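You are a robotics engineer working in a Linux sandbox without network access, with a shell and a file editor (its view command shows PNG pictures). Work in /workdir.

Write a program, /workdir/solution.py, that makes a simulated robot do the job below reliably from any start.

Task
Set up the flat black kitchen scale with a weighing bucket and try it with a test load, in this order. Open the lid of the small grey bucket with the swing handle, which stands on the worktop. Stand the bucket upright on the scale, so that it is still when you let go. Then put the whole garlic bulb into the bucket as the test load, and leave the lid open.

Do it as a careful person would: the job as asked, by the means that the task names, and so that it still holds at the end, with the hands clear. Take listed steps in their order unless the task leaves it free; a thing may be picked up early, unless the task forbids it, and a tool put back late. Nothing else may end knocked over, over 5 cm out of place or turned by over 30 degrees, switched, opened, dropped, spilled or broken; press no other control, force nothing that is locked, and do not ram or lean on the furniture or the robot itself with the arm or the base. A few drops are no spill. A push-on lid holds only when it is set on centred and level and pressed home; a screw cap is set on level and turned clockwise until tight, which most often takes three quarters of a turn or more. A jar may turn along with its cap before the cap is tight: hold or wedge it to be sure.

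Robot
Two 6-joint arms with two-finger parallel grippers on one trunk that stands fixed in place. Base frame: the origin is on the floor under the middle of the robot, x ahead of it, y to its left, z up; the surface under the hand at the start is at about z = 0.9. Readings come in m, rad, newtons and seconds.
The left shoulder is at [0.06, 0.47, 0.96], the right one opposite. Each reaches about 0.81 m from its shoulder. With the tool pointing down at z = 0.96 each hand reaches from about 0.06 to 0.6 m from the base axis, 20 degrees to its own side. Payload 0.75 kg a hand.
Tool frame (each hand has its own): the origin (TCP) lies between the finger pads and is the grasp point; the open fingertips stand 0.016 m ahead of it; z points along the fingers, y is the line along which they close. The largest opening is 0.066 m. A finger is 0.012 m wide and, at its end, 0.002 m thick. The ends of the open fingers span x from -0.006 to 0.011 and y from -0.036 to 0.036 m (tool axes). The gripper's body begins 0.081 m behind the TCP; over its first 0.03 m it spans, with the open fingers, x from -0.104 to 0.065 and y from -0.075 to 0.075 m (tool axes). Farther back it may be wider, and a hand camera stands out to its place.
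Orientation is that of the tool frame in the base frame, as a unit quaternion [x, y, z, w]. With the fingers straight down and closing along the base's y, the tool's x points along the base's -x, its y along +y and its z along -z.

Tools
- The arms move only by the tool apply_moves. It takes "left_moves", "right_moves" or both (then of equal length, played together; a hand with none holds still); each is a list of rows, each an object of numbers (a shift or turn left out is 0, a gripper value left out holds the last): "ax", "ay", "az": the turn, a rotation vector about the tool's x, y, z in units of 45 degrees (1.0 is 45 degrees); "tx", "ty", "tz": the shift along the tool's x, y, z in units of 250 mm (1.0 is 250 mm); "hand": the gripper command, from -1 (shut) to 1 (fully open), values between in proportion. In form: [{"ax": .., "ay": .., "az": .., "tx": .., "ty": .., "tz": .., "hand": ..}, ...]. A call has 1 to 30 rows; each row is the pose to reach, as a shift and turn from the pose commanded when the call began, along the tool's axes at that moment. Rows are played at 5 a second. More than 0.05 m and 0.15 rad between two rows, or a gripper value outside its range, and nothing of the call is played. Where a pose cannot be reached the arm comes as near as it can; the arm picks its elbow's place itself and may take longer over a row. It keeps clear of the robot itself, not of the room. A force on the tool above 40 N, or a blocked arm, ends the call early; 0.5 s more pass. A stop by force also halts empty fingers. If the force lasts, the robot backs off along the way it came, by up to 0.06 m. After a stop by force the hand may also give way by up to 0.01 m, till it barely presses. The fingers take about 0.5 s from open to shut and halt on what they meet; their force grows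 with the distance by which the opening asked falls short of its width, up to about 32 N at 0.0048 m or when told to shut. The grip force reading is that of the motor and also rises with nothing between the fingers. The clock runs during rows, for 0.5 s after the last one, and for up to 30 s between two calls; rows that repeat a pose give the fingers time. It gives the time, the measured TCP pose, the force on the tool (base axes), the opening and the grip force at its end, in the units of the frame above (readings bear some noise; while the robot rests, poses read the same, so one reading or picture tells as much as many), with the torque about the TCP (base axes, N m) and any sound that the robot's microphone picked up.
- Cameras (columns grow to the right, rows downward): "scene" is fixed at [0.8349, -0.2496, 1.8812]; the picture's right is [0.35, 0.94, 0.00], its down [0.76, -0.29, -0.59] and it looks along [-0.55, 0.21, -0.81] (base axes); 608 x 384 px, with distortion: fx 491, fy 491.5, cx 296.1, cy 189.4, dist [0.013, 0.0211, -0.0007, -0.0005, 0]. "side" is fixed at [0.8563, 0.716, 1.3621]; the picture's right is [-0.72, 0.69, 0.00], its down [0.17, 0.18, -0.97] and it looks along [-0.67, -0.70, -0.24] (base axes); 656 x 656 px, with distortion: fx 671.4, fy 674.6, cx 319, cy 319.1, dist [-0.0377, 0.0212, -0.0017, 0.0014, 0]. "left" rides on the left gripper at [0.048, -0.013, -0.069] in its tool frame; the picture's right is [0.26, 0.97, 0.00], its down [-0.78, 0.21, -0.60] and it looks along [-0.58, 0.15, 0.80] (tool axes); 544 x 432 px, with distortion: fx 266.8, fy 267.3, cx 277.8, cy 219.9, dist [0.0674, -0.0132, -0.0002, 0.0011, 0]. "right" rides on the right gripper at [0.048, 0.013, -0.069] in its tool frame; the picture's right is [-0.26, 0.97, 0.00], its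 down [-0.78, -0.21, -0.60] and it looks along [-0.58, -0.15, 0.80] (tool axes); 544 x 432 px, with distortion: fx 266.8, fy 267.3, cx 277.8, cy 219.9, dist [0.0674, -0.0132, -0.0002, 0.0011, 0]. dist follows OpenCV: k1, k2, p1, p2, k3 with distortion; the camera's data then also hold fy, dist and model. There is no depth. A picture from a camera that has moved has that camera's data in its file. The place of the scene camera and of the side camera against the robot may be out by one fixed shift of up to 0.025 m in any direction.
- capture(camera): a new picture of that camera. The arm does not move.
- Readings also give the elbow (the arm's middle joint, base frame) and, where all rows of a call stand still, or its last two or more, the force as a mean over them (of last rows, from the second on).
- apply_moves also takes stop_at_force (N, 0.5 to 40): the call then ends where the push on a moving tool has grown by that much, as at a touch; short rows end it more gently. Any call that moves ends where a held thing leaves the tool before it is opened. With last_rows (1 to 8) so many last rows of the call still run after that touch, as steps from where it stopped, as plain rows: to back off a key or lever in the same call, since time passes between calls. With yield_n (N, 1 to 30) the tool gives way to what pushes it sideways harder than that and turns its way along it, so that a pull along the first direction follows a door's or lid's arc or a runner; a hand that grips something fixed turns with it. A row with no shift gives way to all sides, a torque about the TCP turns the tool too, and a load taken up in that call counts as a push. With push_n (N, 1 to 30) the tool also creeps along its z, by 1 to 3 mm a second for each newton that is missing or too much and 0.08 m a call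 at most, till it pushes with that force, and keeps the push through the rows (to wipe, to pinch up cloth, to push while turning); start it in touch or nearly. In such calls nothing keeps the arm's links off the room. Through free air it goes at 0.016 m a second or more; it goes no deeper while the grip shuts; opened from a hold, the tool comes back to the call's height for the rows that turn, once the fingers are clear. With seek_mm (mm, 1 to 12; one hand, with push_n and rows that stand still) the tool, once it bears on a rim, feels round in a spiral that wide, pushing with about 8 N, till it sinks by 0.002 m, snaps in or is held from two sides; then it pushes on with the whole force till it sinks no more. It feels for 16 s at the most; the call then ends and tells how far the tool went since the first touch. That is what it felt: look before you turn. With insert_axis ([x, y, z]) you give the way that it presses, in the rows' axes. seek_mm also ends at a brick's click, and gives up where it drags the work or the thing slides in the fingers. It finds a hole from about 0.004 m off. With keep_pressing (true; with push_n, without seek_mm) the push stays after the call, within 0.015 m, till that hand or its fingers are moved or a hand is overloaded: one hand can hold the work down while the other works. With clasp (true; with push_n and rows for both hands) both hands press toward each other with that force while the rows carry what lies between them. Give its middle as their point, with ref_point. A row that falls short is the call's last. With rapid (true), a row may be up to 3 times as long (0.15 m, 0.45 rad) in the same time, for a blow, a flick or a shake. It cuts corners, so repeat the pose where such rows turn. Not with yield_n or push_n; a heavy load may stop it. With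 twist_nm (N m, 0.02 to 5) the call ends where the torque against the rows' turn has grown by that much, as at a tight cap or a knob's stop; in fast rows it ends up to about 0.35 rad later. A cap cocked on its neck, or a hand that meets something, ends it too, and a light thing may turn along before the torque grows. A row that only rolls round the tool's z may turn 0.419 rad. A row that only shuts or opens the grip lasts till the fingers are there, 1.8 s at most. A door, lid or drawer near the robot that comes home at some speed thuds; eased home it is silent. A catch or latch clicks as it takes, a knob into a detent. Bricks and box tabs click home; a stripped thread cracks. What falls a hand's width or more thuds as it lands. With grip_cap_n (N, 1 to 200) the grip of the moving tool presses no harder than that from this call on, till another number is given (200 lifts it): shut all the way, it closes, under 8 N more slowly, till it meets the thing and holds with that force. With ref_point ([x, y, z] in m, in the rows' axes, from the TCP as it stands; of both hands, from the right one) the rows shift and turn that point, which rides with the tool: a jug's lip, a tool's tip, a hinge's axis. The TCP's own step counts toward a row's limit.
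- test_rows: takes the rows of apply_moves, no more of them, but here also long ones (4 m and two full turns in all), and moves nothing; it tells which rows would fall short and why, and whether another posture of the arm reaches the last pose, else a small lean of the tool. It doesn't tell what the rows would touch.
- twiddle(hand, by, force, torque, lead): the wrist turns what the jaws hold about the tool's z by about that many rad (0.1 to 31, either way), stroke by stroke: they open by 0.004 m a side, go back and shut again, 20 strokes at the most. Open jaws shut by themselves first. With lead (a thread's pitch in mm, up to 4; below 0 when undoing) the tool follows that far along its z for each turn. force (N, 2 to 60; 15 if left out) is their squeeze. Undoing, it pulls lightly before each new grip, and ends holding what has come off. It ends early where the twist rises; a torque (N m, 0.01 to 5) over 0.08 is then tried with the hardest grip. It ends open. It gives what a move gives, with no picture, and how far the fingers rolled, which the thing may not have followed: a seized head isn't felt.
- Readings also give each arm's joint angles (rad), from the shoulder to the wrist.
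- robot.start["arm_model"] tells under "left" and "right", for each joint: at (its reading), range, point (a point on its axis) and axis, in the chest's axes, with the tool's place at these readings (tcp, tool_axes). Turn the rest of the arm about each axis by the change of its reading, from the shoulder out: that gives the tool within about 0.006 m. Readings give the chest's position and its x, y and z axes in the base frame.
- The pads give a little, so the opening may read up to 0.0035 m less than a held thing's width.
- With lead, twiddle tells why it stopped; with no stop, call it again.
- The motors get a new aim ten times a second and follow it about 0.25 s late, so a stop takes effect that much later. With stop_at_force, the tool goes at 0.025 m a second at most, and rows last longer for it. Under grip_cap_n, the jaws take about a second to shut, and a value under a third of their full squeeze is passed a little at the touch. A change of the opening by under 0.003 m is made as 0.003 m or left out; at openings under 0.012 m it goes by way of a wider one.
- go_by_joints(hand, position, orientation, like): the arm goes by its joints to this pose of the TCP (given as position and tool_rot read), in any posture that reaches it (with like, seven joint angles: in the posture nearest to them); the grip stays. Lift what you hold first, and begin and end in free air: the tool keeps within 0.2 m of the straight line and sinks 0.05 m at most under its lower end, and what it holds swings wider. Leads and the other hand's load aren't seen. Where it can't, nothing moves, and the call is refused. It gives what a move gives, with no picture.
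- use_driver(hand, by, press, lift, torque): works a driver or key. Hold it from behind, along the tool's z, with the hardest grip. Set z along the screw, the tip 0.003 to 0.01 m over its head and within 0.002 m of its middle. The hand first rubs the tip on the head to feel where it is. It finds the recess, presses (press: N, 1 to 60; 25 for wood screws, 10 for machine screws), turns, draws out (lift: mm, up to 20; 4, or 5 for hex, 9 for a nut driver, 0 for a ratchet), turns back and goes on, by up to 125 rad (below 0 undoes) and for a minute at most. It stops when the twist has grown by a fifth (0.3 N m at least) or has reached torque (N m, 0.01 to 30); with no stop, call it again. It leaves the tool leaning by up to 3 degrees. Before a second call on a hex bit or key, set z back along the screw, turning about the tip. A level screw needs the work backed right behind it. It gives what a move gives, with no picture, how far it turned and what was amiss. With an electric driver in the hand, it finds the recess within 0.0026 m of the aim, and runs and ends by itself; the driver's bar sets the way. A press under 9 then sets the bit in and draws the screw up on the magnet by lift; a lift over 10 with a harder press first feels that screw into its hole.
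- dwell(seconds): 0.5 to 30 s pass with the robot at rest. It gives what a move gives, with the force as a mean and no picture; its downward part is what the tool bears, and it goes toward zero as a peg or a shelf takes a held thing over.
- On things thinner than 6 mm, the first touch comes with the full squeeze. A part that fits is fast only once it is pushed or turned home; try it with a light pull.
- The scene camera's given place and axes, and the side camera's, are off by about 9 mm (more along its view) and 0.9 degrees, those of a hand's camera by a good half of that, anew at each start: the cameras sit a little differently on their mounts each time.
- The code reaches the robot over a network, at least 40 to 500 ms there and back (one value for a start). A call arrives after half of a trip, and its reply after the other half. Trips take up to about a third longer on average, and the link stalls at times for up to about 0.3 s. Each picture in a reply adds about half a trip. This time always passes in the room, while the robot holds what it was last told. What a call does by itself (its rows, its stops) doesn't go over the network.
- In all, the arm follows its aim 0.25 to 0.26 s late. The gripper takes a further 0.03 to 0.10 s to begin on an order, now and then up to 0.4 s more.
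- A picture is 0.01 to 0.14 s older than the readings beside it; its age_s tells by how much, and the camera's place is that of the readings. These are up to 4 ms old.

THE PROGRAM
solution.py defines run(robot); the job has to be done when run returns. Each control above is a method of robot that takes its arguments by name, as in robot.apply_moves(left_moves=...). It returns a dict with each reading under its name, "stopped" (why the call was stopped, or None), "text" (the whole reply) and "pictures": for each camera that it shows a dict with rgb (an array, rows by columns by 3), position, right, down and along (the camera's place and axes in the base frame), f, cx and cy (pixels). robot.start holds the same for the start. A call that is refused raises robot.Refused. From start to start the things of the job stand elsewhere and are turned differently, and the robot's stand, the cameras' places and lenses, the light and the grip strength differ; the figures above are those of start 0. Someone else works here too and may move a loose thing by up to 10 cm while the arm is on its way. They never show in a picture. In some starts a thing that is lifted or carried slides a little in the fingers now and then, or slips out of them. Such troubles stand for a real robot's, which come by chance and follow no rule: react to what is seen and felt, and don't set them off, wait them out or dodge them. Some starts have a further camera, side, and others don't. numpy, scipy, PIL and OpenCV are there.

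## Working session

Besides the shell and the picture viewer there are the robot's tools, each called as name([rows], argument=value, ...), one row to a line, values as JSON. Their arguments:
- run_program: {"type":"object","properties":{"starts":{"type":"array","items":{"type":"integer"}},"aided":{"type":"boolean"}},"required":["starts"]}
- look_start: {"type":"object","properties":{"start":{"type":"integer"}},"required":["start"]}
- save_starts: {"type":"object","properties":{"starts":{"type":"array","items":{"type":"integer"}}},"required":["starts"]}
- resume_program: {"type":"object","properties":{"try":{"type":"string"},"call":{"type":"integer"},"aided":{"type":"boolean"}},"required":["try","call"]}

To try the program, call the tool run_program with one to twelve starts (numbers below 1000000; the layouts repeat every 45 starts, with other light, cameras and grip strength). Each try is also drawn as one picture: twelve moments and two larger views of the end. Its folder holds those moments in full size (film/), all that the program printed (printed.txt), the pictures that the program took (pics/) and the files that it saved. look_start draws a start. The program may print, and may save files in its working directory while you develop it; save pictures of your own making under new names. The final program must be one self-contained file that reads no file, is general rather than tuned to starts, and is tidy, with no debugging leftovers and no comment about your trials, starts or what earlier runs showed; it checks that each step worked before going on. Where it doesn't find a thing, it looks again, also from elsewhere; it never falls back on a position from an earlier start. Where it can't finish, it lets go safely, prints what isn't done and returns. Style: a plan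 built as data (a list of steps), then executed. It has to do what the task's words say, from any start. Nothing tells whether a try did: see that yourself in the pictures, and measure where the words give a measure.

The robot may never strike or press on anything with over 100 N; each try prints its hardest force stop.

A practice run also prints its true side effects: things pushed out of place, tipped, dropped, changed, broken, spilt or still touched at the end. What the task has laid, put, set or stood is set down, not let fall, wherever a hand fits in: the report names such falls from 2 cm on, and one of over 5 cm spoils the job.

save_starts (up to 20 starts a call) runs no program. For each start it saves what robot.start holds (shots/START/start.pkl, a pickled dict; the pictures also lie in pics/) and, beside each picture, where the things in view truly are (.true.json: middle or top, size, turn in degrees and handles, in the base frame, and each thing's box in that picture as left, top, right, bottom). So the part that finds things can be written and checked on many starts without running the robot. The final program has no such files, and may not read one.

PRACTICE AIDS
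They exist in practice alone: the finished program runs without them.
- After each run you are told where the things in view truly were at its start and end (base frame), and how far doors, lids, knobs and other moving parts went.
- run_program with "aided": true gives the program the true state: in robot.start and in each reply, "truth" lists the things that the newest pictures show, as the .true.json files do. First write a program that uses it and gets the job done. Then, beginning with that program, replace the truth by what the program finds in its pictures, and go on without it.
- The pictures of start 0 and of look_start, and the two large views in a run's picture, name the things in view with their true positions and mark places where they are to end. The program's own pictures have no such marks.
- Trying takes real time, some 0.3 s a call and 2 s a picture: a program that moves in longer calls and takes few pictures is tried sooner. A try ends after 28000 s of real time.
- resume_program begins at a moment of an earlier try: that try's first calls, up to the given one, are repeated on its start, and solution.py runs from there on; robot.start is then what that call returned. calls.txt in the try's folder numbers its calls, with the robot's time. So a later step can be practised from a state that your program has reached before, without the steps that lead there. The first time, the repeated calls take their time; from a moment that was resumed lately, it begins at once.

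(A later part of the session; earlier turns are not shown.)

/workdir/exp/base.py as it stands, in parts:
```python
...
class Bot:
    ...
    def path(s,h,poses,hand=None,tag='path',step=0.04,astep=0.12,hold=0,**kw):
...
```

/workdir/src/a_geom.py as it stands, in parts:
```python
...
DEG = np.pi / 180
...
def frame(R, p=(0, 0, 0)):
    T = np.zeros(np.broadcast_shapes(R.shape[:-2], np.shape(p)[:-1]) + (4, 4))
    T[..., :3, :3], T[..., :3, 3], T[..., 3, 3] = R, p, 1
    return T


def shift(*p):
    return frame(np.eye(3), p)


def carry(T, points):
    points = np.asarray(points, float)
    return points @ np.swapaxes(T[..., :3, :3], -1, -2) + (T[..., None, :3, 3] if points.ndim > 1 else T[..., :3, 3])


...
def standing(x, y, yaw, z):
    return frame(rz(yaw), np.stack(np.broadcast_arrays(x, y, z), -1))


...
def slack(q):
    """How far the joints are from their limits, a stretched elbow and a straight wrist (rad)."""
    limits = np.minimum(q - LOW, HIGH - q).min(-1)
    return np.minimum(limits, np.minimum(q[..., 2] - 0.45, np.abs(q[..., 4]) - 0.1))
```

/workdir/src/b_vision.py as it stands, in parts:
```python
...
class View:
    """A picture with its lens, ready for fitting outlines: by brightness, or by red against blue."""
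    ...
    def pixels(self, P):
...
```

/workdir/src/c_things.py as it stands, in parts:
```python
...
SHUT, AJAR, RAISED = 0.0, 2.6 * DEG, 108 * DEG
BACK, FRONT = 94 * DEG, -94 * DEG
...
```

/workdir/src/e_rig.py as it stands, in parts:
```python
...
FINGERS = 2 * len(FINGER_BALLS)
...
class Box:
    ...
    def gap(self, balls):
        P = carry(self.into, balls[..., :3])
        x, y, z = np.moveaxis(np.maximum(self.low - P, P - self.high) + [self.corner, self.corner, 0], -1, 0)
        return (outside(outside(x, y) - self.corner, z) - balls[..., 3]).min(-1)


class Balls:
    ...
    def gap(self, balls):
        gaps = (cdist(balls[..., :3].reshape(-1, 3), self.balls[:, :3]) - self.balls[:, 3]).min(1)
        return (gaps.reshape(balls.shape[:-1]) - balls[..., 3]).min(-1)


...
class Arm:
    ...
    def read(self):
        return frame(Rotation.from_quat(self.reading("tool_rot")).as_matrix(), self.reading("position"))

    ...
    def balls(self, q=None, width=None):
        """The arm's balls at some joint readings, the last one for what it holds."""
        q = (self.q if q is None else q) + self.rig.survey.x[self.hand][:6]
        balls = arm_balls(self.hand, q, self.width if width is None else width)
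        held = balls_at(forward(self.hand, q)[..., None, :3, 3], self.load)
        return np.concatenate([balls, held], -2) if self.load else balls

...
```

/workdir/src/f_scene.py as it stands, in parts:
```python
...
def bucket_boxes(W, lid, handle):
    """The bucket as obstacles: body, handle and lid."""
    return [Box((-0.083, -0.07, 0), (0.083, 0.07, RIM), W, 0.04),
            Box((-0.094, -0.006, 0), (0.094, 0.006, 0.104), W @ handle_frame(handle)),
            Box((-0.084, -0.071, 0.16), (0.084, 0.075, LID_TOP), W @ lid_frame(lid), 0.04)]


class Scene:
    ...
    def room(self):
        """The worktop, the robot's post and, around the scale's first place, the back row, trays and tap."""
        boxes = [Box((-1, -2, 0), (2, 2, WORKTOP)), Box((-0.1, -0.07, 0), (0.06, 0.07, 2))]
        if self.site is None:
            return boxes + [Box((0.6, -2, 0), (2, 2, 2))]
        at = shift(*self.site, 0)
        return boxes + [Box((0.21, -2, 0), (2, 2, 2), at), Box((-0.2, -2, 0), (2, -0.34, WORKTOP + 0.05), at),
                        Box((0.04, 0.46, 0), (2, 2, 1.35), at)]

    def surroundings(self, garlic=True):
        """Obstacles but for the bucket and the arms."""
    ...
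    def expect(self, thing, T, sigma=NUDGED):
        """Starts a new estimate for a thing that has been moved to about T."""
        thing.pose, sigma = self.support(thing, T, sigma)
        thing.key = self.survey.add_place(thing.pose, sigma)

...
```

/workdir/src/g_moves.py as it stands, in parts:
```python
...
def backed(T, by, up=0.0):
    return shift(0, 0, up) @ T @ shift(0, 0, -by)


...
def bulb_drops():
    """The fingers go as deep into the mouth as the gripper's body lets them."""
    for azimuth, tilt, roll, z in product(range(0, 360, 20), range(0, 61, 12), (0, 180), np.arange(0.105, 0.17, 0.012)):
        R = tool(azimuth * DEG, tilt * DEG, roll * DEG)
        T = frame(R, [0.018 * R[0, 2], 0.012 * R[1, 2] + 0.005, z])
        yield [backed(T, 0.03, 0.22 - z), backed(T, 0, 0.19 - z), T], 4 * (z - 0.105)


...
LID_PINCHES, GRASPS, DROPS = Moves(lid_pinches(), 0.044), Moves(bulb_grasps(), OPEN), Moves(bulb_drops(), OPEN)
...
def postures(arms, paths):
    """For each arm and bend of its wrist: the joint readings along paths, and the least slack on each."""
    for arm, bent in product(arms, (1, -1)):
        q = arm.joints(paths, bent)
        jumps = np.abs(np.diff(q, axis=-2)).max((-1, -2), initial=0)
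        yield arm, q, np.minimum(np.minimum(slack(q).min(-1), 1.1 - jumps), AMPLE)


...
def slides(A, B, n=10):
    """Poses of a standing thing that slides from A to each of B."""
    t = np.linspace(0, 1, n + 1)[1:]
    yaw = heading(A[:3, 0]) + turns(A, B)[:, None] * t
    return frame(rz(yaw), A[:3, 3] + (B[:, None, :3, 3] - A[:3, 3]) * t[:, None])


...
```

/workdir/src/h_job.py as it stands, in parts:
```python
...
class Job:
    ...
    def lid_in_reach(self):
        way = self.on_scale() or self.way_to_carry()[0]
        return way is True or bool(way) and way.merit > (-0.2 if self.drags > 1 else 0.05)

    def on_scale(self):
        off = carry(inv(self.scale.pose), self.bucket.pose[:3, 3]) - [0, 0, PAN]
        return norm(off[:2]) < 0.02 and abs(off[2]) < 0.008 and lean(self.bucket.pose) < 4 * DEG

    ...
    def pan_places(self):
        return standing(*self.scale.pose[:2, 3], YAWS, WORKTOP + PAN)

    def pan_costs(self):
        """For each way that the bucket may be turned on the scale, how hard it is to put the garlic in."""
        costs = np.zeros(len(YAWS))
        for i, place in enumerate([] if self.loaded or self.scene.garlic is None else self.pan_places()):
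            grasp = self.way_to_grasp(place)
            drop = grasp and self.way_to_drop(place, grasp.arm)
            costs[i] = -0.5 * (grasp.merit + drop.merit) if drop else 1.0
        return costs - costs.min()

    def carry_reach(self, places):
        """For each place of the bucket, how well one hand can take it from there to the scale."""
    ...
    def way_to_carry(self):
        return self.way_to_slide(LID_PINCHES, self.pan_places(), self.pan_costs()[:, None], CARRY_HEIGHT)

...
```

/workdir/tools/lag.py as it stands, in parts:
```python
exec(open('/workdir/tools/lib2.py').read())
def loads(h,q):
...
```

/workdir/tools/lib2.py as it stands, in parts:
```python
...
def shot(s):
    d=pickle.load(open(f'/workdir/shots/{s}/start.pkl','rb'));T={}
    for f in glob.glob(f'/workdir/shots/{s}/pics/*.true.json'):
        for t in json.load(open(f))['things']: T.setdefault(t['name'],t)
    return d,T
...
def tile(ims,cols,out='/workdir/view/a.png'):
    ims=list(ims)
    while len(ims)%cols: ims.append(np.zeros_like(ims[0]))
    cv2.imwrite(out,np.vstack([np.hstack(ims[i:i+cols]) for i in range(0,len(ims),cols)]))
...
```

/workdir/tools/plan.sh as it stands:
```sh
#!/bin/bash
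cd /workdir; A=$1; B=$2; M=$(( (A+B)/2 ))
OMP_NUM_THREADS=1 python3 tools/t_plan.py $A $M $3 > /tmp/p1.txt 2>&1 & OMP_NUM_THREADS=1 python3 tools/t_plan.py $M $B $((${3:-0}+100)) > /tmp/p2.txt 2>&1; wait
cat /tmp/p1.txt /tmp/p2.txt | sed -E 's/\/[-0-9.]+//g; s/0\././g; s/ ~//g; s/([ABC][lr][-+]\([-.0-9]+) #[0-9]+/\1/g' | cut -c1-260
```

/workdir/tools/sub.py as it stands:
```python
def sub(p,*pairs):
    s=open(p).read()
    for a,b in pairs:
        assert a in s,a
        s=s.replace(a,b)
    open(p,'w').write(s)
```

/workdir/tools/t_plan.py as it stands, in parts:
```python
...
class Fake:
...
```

```bash
cd /workdir; cat > /tmp/ed.py <<'E'
exec(open('tools/sub.py').read())
sub('src/h_job.py',("""        way = self.on_scale() or self.way_to_carry()[0]
        return way is True or bool(way) and way.merit > (-0.2 if self.drags > 1 else 0.05)
""","""        if self.on_scale():
            return True
        way = self.way_to_carry()[0]
        return way is not None and way.merit > (-0.2 if self.drags > 1 else 0.05)
"""))
E
python3 /tmp/ed.py; time tools/plan.sh 0 35
```

```text
0 OK tab95 Er+(.25 #37) ->-.08,-.18,149 Ar+(.28) Bl+(.28) Cr+(.20) Dr-(.21 #11) ->-.00,.00,135 F(.26) G(.03 z.165) 4s
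1 FAIL tab90 Er+(-.14 #49) ->-.11,-.18,59 El+(-.05 #9) ->-.11,-.18,59 Al+(.29) Bl+(.18) Cl-(.10) Efl+(-3.09 #2) ->-.11,-.18,59 Efl-(-3.09 #11) ->-.11,-.18,59 Efl+(-3.10 #2) ->-.11,-.18,59 Efl+(-3.12 #2) ->-.11,-.18,59 13s
2 OK tab-108 Ar+(.32) Br+(.33) Cr+(.35) Efr-(-.06 #50) ->.02,-.25,165 Dr-(.14 #13) ->-.00,.00,149 F(.25) G(.07 z.165) 4s
3 OK tab-119 Ar+(.30) Br+(.33) Cr+(.32) Efr-(-.20 #63) ->-.08,-.18,-150 Dl+(.19 #12) ->-.00,-.00,-150 F(.26) G(-.03 z.165) 4s
4 OK tab84 Er-(.13 #8) ->.05,-.25,149 Ar+(.32) Br+(.33) Cr+(.32) Dr-(.21 #11) ->-.00,.00,135 F(.26) G(.03 z.165) 4s
5 OK tab75 Er-(.17 #8) ->-.01,-.25,149 Ar+(.32) Br+(.33) Cr+(.35) Dr+(.12 #13) ->.00,.00,134 F(.26) G(-.03 z.165) 3s
6 OK tab-89 Ar+(.17) Br+(.33) Cr+(.35) Dl+(.23 #6) ->.00,.00,-89 F(.27) G(-.02 z.165) 2s
7 OK tab-86 El+(.38 #50) ->-.11,-.25,-105 Al+(.23) Br+(.33) Cr+(.35) Dl+(.24 #8) ->.00,-.00,-90 F(.24) G(.06 z.165) 6s
8 OK tab-129 Ar+(.25) Br-(.29) Cr-(.29) Dl+(.19 #8) ->.00,-.00,-90 F(.27) G(-.02 z.165) 2s
9 FAIL tab66 Al+(.27) Bl+(.33) Cl+(.26) Efl+(.10 #44) ->-.11,-.22,59 Efl+(.11 #44) ->-.11,-.22,59 Efl-(.10 #10) ->-.11,-.22,59 Efl+(.11 #3) ->-.11,-.22,59 13s
10 OK tab-168 Al+(.32) Br+(.33) Cr+(.35) Efl+(.12 #20) ->-.08,-.18,-149 Dl+(.27 #10) ->.00,-.00,-149 F(.26) G(.09 z.165) 6s
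11 OK tab66 Al+(.28) Bl+(.29) Cl+(.26) Efl-(.09 #8) ->-.05,-.18,44 Dl-(.27 #9) ->.00,.00,74 F(.25) G(.08 z.165) 6s
12 OK tab168 Ar+(.32) Br+(.21) Cr+(.27) Efr+(-.01 #7) ->-.08,-.25,-150 Dl+(.26 #12) ->-.00,.00,-149 F(.26) G(.09 z.165) 6s
13 OK tab-153 Ar+(.30) Br+(.33) Cr+(.32) Dl+(.26 #10) ->-.00,.00,-150 F(.26) G(.09 z.165) 2s
14 FAIL tab108 Er+(.22 #51) ->-.11,-.18,75 Al-(.28) Bl+(.34) Cl+(.29) Efl-(.10 #8) ->-.11,-.18,59 Efl-(.06 #10) ->-.11,-.18,59 Efl-(.08 #10) ->-.11,-.18,59 Efl-(.07 #10) ->-.11,-.18,59 16s
15 OK tab104 Er-(.10 #2) ->-.11,-.25,180 Ar+(.32) Br+(.29) Cr+(.32) Efr+(-.43 #7) ->-.11,-.18,-149 Dl+(.11 #12) ->.00,-.00,-134 F(.26) G(-.28 z.165) 7s
16 OK tab-39 Er+(.26 #32) ->-.08,-.18,-75 Ar+(.28) Br+(.33) Cr+(.29) Efr-(-.27 #56) ->-.08,-.18,-150 Dl+(.19 #12) ->-.00,-.00,-150 F(.26) G(-.03 z.165) 7s
17 OK tab-74 Ar+(.27) Br+(.34) Cr+(.32) Efr-(-.07 #56) ->-.11,-.22,-135 Dl-(.25 #8) ->.00,-.00,-120 F(.24) G(.03 z.165) 5s
18 FAIL tab107 Er+(.17 #13) ->-.11,-.18,165 Ar+(.32) Br+(.33) Cr+(.35) Efr-(-1.75 #8) ->-.11,-.18,105 Efl+(-1.70 #50) ->-.11,-.18,104 Efl+(-1.72 #50) ->-.11,-.18,104 Efl+(-1.71 #50) ->-.11,-.18,104 13s
19 OK tab-70 Ar+(.32) Br+(.25) Cr+(.24) Dl+(.09 #12) ->.00,.00,-90 F(.26) G(-.03 z.165) 2s
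20 OK tab-174 Ar+(.32) Br+(.33) Cr+(.35) Efl+(-.07 #20) ->-.11,-.22,-165 Dl-(.22 #12) ->.00,-.00,-149 F(.25) G(.01 z.165) 6s
21 OK tab-83 Ar+(.32) Br+(.30) Cr+(.34) Efr-(-.49 #57) ->-.08,-.22,165 Dr-(.11 #13) ->.00,.00,134 F(.26) G(-.03 z.165) 3s
22 OK tab7 El-(.11 #41) ->-.08,-.18,-75 Ar+(.32) Br+(.33) Cr+(.35) Efr-(-.23 #56) ->-.11,-.18,-150 Dl-(.22 #10) ->.00,.00,-149 F(.25) G(-.03 z.165) 8s
23 OK tab-71 Ar+(.32) Br+(.32) Cr+(.32) Efr-(-.30 #62) ->-.08,-.18,-149 Dl+(.19 #12) ->-.00,-.00,-150 F(.26) G(-.03 z.165) 4s
24 OK tab-141 Al+(.28) Br+(.33) Cr+(.31) Dl-(.11 #8) ->.00,.00,-105 F(.23) G(.02 z.165) 2s
25 OK tab-105 El+(.35 #56) ->-.05,-.25,-90 Ar+(.26) Br+(.34) Cr+(.32) Dl+(.25 #6) ->.00,-.00,-75 F(.26) G(.06 z.165) 6s
26 FAIL tab149 Ar+(.32) Bl+(.33) Cr+(.33) Efr-(-3.32 #45) ->-.11,-.22,-105 Efr-(-3.00 #27) ->-.08,-.18,-105 Efr+(-2.97 #26) ->-.08,-.18,-105 Efr+(-2.96 #26) ->-.08,-.18,-105 9s
27 OK tab-165 Al+(.32) Br+(.33) Cr+(.35) Dl+(.26 #12) ->.00,-.00,-150 F(.26) G(.09 z.165) 2s
28 OK tab173 Ar+(.32) Br+(.21) Cr+(.27) Efl+(.11 #20) ->-.11,-.18,-150 Dl+(.27 #10) ->.00,-.00,-149 F(.26) G(.09 z.165) 6s
29 OK tab-85 Ar+(.28) Br+(.17) Cr+(.24) Efr-(-.32 #54) ->-.05,-.22,165 Dr+(.24 #11) ->.00,-.00,135 F(.25) G(-.00 z.165) 3s
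30 OK tab148 Ar+(.32) Br+(.33) Cr+(.35) Dr+(.26 #11) ->.00,-.00,135 F(.26) G(.00 z.165) 1s
31 FAIL tab-97 Ar+(.32) Br+(.33) Cr+(.32) Efr+(-3.04 #49) ->-.11,-.18,-90 Efr+(-2.99 #20) ->-.11,-.18,-90 Efr+(-2.97 #20) ->-.11,-.18,-90 Efr+(-2.97 #20) ->-.11,-.18,-90 9s
32 OK tab127 Er+(.33 #2) ->-.11,-.22,105 Er+(.37 #2) ->-.11,-.22,105 Ar+(.27) Bl+(.33) Cl+(.13) Dr+(.12 #13) ->.00,.00,119 F(.26) G(.11 z.153) 8s
33 OK tab160 Ar+(.32) Bl+(.33) Cr+(.23) Efl+(.06 #26) ->-.11,-.22,-165 Dl+(.27 #12) ->.00,.00,-150 F(.26) G(.09 z.165) 6s
34 OK tab-95 Ar+(.32) Br+(.29) Cr+(.26) Efr-(-.28 #48) ->-.05,-.22,165 Dr+(.24 #11) ->-.00,-.00,135 F(.25) G(-.00 z.165) 3s
real	1m57.587s
user	3m27.023s
sys	0m12.189s
```

```bash
cd /workdir; cat > /tmp/ed.py <<'E'
exec(open('tools/sub.py').read())
sub('src/g_moves.py',("""product(range(0, 360, 20), range(0, 61, 12), (0, 180), np.arange(0.105, 0.17, 0.012)):""","""product(range(0, 360, 20), range(12, 73, 12), (0, 180), np.arange(0.12, 0.215, 0.013)):"""),
("""        yield [backed(T, 0.03, 0.22 - z), backed(T, 0, 0.19 - z), T], 4 * (z - 0.105)""","""        yield [backed(T, 0.03, 0.245 - z), backed(T, 0, 0.22 - z), T], 3 * (z - 0.12)"""))
sub('src/h_job.py',("-0.5 * (grasp.merit + drop.merit)","-0.3 * (grasp.merit + drop.merit)"))
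E
python3 /tmp/ed.py
sed -n '1,/^def go/p' tools/t_plan.py | head -n -1 > tools/mock.py
cat > /tmp/dbg.py <<'E'
exec(open('tools/mock.py').read())
d,T=shot(9);S=standing(*T['kitchen scale pan']['top'][:2],0,.9);g=np.r_[T['garlic bulb']['centre'][:2],.92]
W=standing(S[0,3]-.113,S[1,3]-.215,(60-90)*DEG,.9)
job=Job(Fake());sc=job.scene;sc.site=S[:2,3];sc.expect(sc.scale,S);sc.expect(sc.bucket,W);sc.garlic=g;job.calibrated=True;job.bucket.state=RAISED,FRONT
t=time.time();print(job.pan_costs(),time.time()-t);print(job.carry_reach(W[None]),job.way_to_carry()[0])
P=job.pan_places();hold=LID_PINCHES.paths[:,-1]
paths=np.concatenate([np.broadcast_to(W@LID_PINCHES.paths,(24,*LID_PINCHES.paths.shape)),(shift(0,0,.022)@slides(W,P))[:,None]@hold[:,None],P[:,None,None]@LID_PINCHES.paths[:,1:2]],2)
for arm,q,sp in postures(job.arms,paths):
    i,j=np.unravel_index(sp.argmax(),sp.shape);print(arm.hand,i,j,sp.max(),slack(q[i,j]));b=arm.balls(q[i,j],.044)
    print([round(o.gap(b).min(),3) for o in sc.surroundings()],[round(o.gap(b[:3,FINGERS:]).min(),3) for o in bucket_boxes(W,RAISED,FRONT)])
E
python3 /tmp/dbg.py
```

```text
[0.007  0.     0.0015 0.0005 0.0047 0.0008 0.     0.001  0.0069 0.0071 0.0072 0.0064 0.014  0.0311 0.0623 0.1261 1.1293 0.1388 0.0669 0.032  0.0149 0.0071 0.0064 0.0062] 1.3167691230773926
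[0.2838] None
left 0 13 0.35 [0.9228 0.8228 0.6563 0.6321 0.6554 0.6739 0.6877 0.6967 0.7009 0.7    0.6939 0.6821 0.6642 0.9839]
[np.float64(0.135), np.float64(-0.032), np.float64(0.206), np.float64(0.161), np.float64(0.507), np.float64(0.187), np.float64(0.21)] [np.float64(0.038), np.float64(0.081), np.float64(0.001)]
left 0 13 0.35 [0.8098 0.8228 0.6563 0.6321 0.6554 0.6739 0.6877 0.6967 0.7009 0.7    0.6939 0.6821 0.6642 0.7125]
[np.float64(0.135), np.float64(-0.032), np.float64(0.206), np.float64(0.161), np.float64(0.507), np.float64(0.187), np.float64(0.21)] [np.float64(0.038), np.float64(0.081), np.float64(0.001)]
right 2 13 -0.5819237057740927 [ 0.1456  0.231   0.4244  0.5515  0.6299  0.5992  0.5498  0.4749  0.3624  0.1813 -0.2748 -0.4145 -0.5819  0.3383]
[np.float64(0.055), np.float64(-0.032), np.float64(0.17), np.float64(0.101), np.float64(0.576), np.float64(0.187), np.float64(0.286)] [np.float64(0.038), np.float64(0.081), np.float64(0.001)]
right 2 13 -0.5819237057740927 [-0.2208 -0.1354  0.058   0.1851  0.32    0.4588  0.5498  0.4749  0.3624  0.1813 -0.2748 -0.4145 -0.5819  0.3383]
[np.float64(0.055), np.float64(-0.032), np.float64(0.17), np.float64(0.101), np.float64(0.576), np.float64(0.187), np.float64(0.286)] [np.float64(0.038), np.float64(0.081), np.float64(0.001)]
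```

```bash
cd /workdir; cat > /tmp/dbg.py <<'E'
exec(open('tools/lib2.py').read())
d,T=shot(0);ims=[]
for c in('scene','side'):
    p=d['pictures'][c];E=frame(np.column_stack([p['right'],p['down'],p['along']]),p['position']);v=View(p);im=p['rgb'][:,:,::-1].copy()
    if c=='scene':
        r=E[:3,:3]@np.r_[(np.array([246,119])-v.centre)/v.focal,1]
        for z in(.85,.87,.89,.9): print(z,E[:3,3]+r*(z-E[2,3])/r[2])
    for x,col in((-.15,(0,0,255)),(-.05,(0,255,0)),(.06,(255,0,0))):
        for q in v.pixels(carry(inv(E),[[x,0,z] for z in np.arange(.89,1.7,.02)])): cv2.circle(im,tuple(q.round().astype(int).tolist()),1,col,-1)
    ims.append(cv2.copyMakeBorder(im,0,656-im.shape[0],0,656-im.shape[1],0))
tile(ims,2)
E
python3 /tmp/dbg.py
```

```text
0.85 [-0.1531 -0.0322  0.85  ]
0.87 [-0.1339 -0.0364  0.87  ]
0.89 [-0.1148 -0.0406  0.89  ]
0.9 [-0.1052 -0.0427  0.9   ]
```

View /workdir/view/a.png

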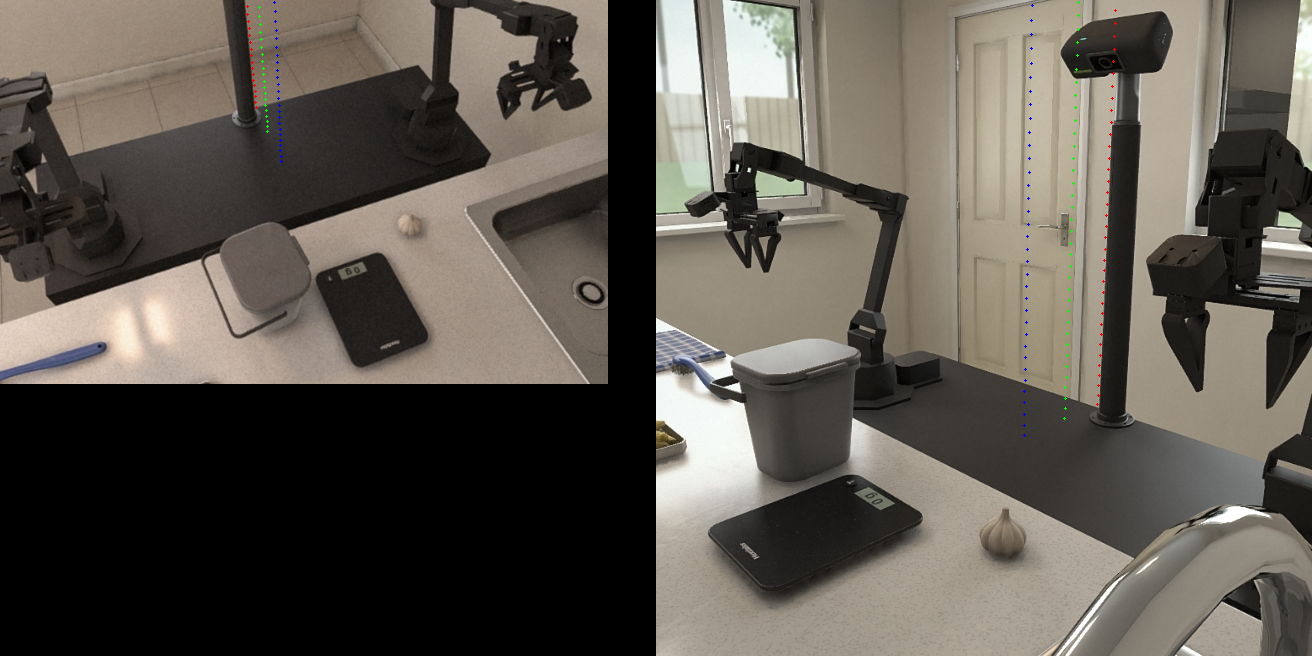

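```bash
cd /workdir; sed -i 's/Box((-0.1, -0.07, 0), (0.06, 0.07, 2))/Box((-1, -0.1, 0), (-0.06, 0.1, 2))/' src/f_scene.py; time tools/plan.sh 0 35
```

```text
0 OK tab95 Er+(.25 #37) ->-.08,-.18,149 Ar+(.28) Bl+(.33) Cr+(.31) Dr-(.23 #11) ->-.00,.00,135 F(.26) G(.16 z.172) 5s
1 OK tab90 Er+(-.14 #49) ->-.11,-.18,59 El+(-.05 #9) ->-.11,-.18,59 Al+(.29) Bl+(.18) Cl-(.10) Dl+(.25 #13) ->-.00,-.00,75 F(.20) G(.06 z.198) 6s
2 OK tab-108 Ar+(.32) Br+(.33) Cr+(.35) Efr+(.00 #26) ->-.11,-.22,-120 Dl+(.25 #8) ->-.00,-.00,-105 F(.27) G(.05 z.198) 5s
3 OK tab-119 Ar+(.31) Br+(.33) Cr+(.35) Dl+(.23 #10) ->.00,-.00,-90 F(.24) G(.01 z.198) 2s
4 OK tab84 Er-(.13 #8) ->.05,-.25,149 Ar+(.32) Br+(.33) Cr+(.32) Dr-(.23 #11) ->-.00,.00,135 F(.26) G(.16 z.172) 5s
5 OK tab75 Er-(.17 #8) ->-.01,-.25,149 Ar+(.32) Br+(.33) Cr+(.35) Dr+(.09 #13) ->.00,.00,134 F(.26) G(.01 z.211) 4s
6 OK tab-89 Ar+(.32) Br+(.33) Cr+(.35) Dl+(.27 #6) ->.00,.00,-89 F(.27) G(.11 z.198) 3s
7 OK tab-86 Ar+(.30) Br+(.33) Cr+(.32) Dl+(.28 #6) ->.00,.00,-75 F(.24) G(.16 z.172) 4s
8 OK tab-129 Al+(.31) Br+(.29) Cr+(.29) Dl+(.23 #8) ->.00,-.00,-90 F(.27) G(.11 z.198) 3s
9 OK tab66 Al+(.32) Bl+(.33) Cl+(.26) Dl+(.25 #13) ->.00,.00,74 F(.26) G(.14 z.185) 3s
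10 OK tab-168 Al+(.32) Br+(.33) Cr+(.35) Efr+(.10 #50) ->-.11,-.22,-149 Dl-(.26 #8) ->.00,-.00,-135 F(.25) G(.17 z.172) 8s
11 OK tab66 Al+(.32) Bl+(.29) Cl+(.26) Dl+(.25 #13) ->.00,.00,105 F(.24) G(.21 z.159) 3s
12 OK tab168 Ar+(.32) Bl+(.33) Cr+(.33) Efr+(.01 #7) ->-.08,-.25,-150 Dl+(.26 #10) ->.00,-.00,-135 F(.26) G(.14 z.185) 7s
13 OK tab-153 Ar+(.30) Br+(.33) Cr+(.32) Dl+(.26 #10) ->-.00,.00,-150 F(.26) G(.17 z.159) 3s
14 OK tab108 Er+(.23 #8) ->-.11,-.18,75 Al+(.32) Bl+(.33) Cl+(.29) Dl+(.25 #13) ->-.00,-.00,75 F(.24) G(.14 z.185) 6s
15 OK tab104 Er-(.10 #2) ->-.11,-.25,180 Ar+(.32) Br+(.33) Cr+(.35) Efl-(.01 #22) ->-.11,-.25,-105 Dl-(.23 #10) ->.00,.00,-90 F(.25) G(.00 z.198) 8s
16 OK tab-39 Er+(.27 #32) ->-.11,-.18,-75 Ar+(.33) Br+(.33) Cr+(.32) Dl+(.22 #12) ->.00,.00,-90 F(.26) G(.01 z.198) 5s
17 OK tab-74 Ar+(.32) Br+(.33) Cr+(.32) Dl+(.25 #12) ->.00,-.00,-90 F(.25) G(.11 z.185) 3s
18 OK tab107 Er+(.17 #13) ->-.11,-.18,165 Ar+(.32) Bl+(.33) Cr+(.34) Efr-(-.05 #9) ->-.11,-.18,90 Dr+(.21 #13) ->.00,-.00,105 F(.25) G(-.03 z.211) 6s
19 OK tab-70 Ar+(.32) Br+(.25) Cr+(.24) Dl+(.13 #12) ->.00,.00,-90 F(.26) G(.11 z.185) 3s
20 OK tab-174 Ar+(.32) Br+(.33) Cr+(.35) Efr+(.01 #7) ->-.08,-.22,-150 Dl+(.26 #10) ->.00,-.00,-135 F(.26) G(.14 z.185) 6s
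21 OK tab-83 Ar+(.32) Br+(.30) Cr+(.34) Efr+(-.18 #26) ->-.11,-.18,-119 Dl+(.19 #10) ->.00,-.00,-105 F(.26) G(-.21 z.211) 4s
22 OK tab7 El-(.11 #41) ->-.08,-.18,-75 Ar+(.32) Br+(.33) Cr+(.35) Efr-(.06 #27) ->-.08,-.18,-105 Dl+(.26 #8) ->.00,.00,-105 F(.27) G(.05 z.198) 8s
23 OK tab-71 Ar+(.32) Br+(.32) Cr+(.32) Efr-(.05 #27) ->-.11,-.18,-105 Dl+(.24 #8) ->.00,.00,-90 F(.24) G(.00 z.198) 5s
24 OK tab-141 Al+(.28) Br+(.33) Cr+(.31) Dl-(.13 #8) ->.00,.00,-105 F(.23) G(.13 z.185) 2s
25 OK tab-105 El+(.35 #56) ->-.05,-.25,-90 Ar+(.32) Br+(.33) Cr+(.32) Dl+(.27 #6) ->.00,-.00,-90 F(.26) G(.16 z.172) 7s
26 OK tab149 Ar+(.32) Bl+(.33) Cr+(.33) Efr-(-.91 #45) ->-.11,-.22,-120 Efl+(-.59 #27) ->-.11,-.22,-120 Dl+(.03 #10) ->-.00,-.00,-105 F(.26) G(-.24 z.211) 6s
27 OK tab-165 Al+(.32) Br+(.33) Cr+(.35) Dl+(.25 #12) ->.00,-.00,-150 F(.26) G(.17 z.172) 3s
28 OK tab173 Ar+(.32) Bl+(.33) Cr+(.33) Efr+(.09 #50) ->-.11,-.22,-150 Dl-(.26 #8) ->.00,-.00,-135 F(.25) G(.17 z.172) 7s
29 OK tab-85 Ar+(.28) Br+(.17) Cr+(.24) Efr+(-.27 #31) ->.05,-.25,-45 Dr+(.20 #8) ->.00,.00,14 F(.25) G(-.17 z.211) 3s
30 OK tab148 Ar+(.32) Br+(.33) Cr+(.35) Dr+(.25 #11) ->.00,-.00,135 F(.26) G(.02 z.211) 1s
31 OK tab-97 Ar+(.32) Br+(.33) Cr+(.32) Efr+(-.64 #49) ->-.11,-.22,-105 Efr+(-.60 #26) ->-.11,-.22,-105 Dl+(.03 #10) ->-.00,-.00,-105 F(.26) G(-.24 z.211) 6s
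32 OK tab127 Ar+(.31) Bl+(.33) Cr+(.23) Efl-(.01 #45) ->-.11,-.18,59 Dl+(.26 #11) ->.00,.00,59 F(.26) G(.14 z.172) 8s
33 OK tab160 Ar+(.32) Bl+(.33) Cr+(.23) Efl+(.08 #26) ->-.11,-.18,-165 Dl+(.27 #10) ->.00,-.00,-134 F(.26) G(.14 z.185) 7s
34 OK tab-95 Ar+(.32) Br+(.29) Cr+(.26) Efr-(-.22 #26) ->.05,-.25,-45 Dr+(.17 #8) ->.00,.00,15 F(.25) G(-.17 z.211) 3s
real	1m38.225s
user	2m55.511s
sys	0m8.715s
```

```bash
cd /workdir; sed -n 1,12p runs/019_start6/calls.txt | cut -c1-300; grep -il "sound\|click\|thud" runs/*/printed.txt | head; grep -h -i "sound\|click\|thud" runs/*/printed.txt | cut -c1-200 | sort | uniq -c | sort -rn | head; grep -h "STOP" runs/*/printed.txt | cut -c1-220 | head; python3 - <<'E'
import pickle
d=pickle.load(open('/workdir/shots/6/start.pkl','rb'));print(d.keys())
E
ls runs/018_start6/pics | grep png | tr '\n' ' '
```

```text
1 0.1 s capture
2 0.2 s capture
3 0.4 s capture
4 0.5 s capture
5 14.4 s capture
6 14.5 s capture
7 24.5 s apply_moves
8 24.6 s capture
9 31.4 s apply_moves
10 31.4 s capture
11 34.4 s apply_moves
12 34.5 s capture
dict_keys(['stopped', 'text', 'clock', 'left_position', 'left_tool_rot', 'left_wrist_force', 'left_ft_torque', 'left_width', 'left_grasp_force', 'left_joint angles', 'left_elbow', 'right_position', 'right_tool_rot', 'right_wrist_force', 'right_ft_torque', 'right_width', 'right_grasp_force', 'right_joint angles', 'right_elbow', 'chest position', 'chest axes', 'pictures', 'arm_model'])
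143_side.png 144_scene.png 154_side.png 157_left.png 159_side.png 160_left.png 162_left.png 164_left.png 165_scene.png 
```

```bash
cd /workdir; ls runs/019_start6/pics | grep png | tail -5; python3 - <<'E'
exec(open('/workdir/tools/lib2.py').read())
fs=sorted(glob.glob('/workdir/runs/019_start6/pics/*.png'))
pick=[f for f in fs if os.path.basename(f)[:3] in('057','075','079','089','106','114','118','125','128','132','148')]
ims=[cv2.putText(cv2.resize(cv2.imread(f),(408,324)),os.path.basename(f),(5,20),0,.6,(0,255,255),2) for f in pick]
tile(ims,4)
E
```

```text
118_right.png
125_right.png
128_left.png
132_left.png
148_left.png
```

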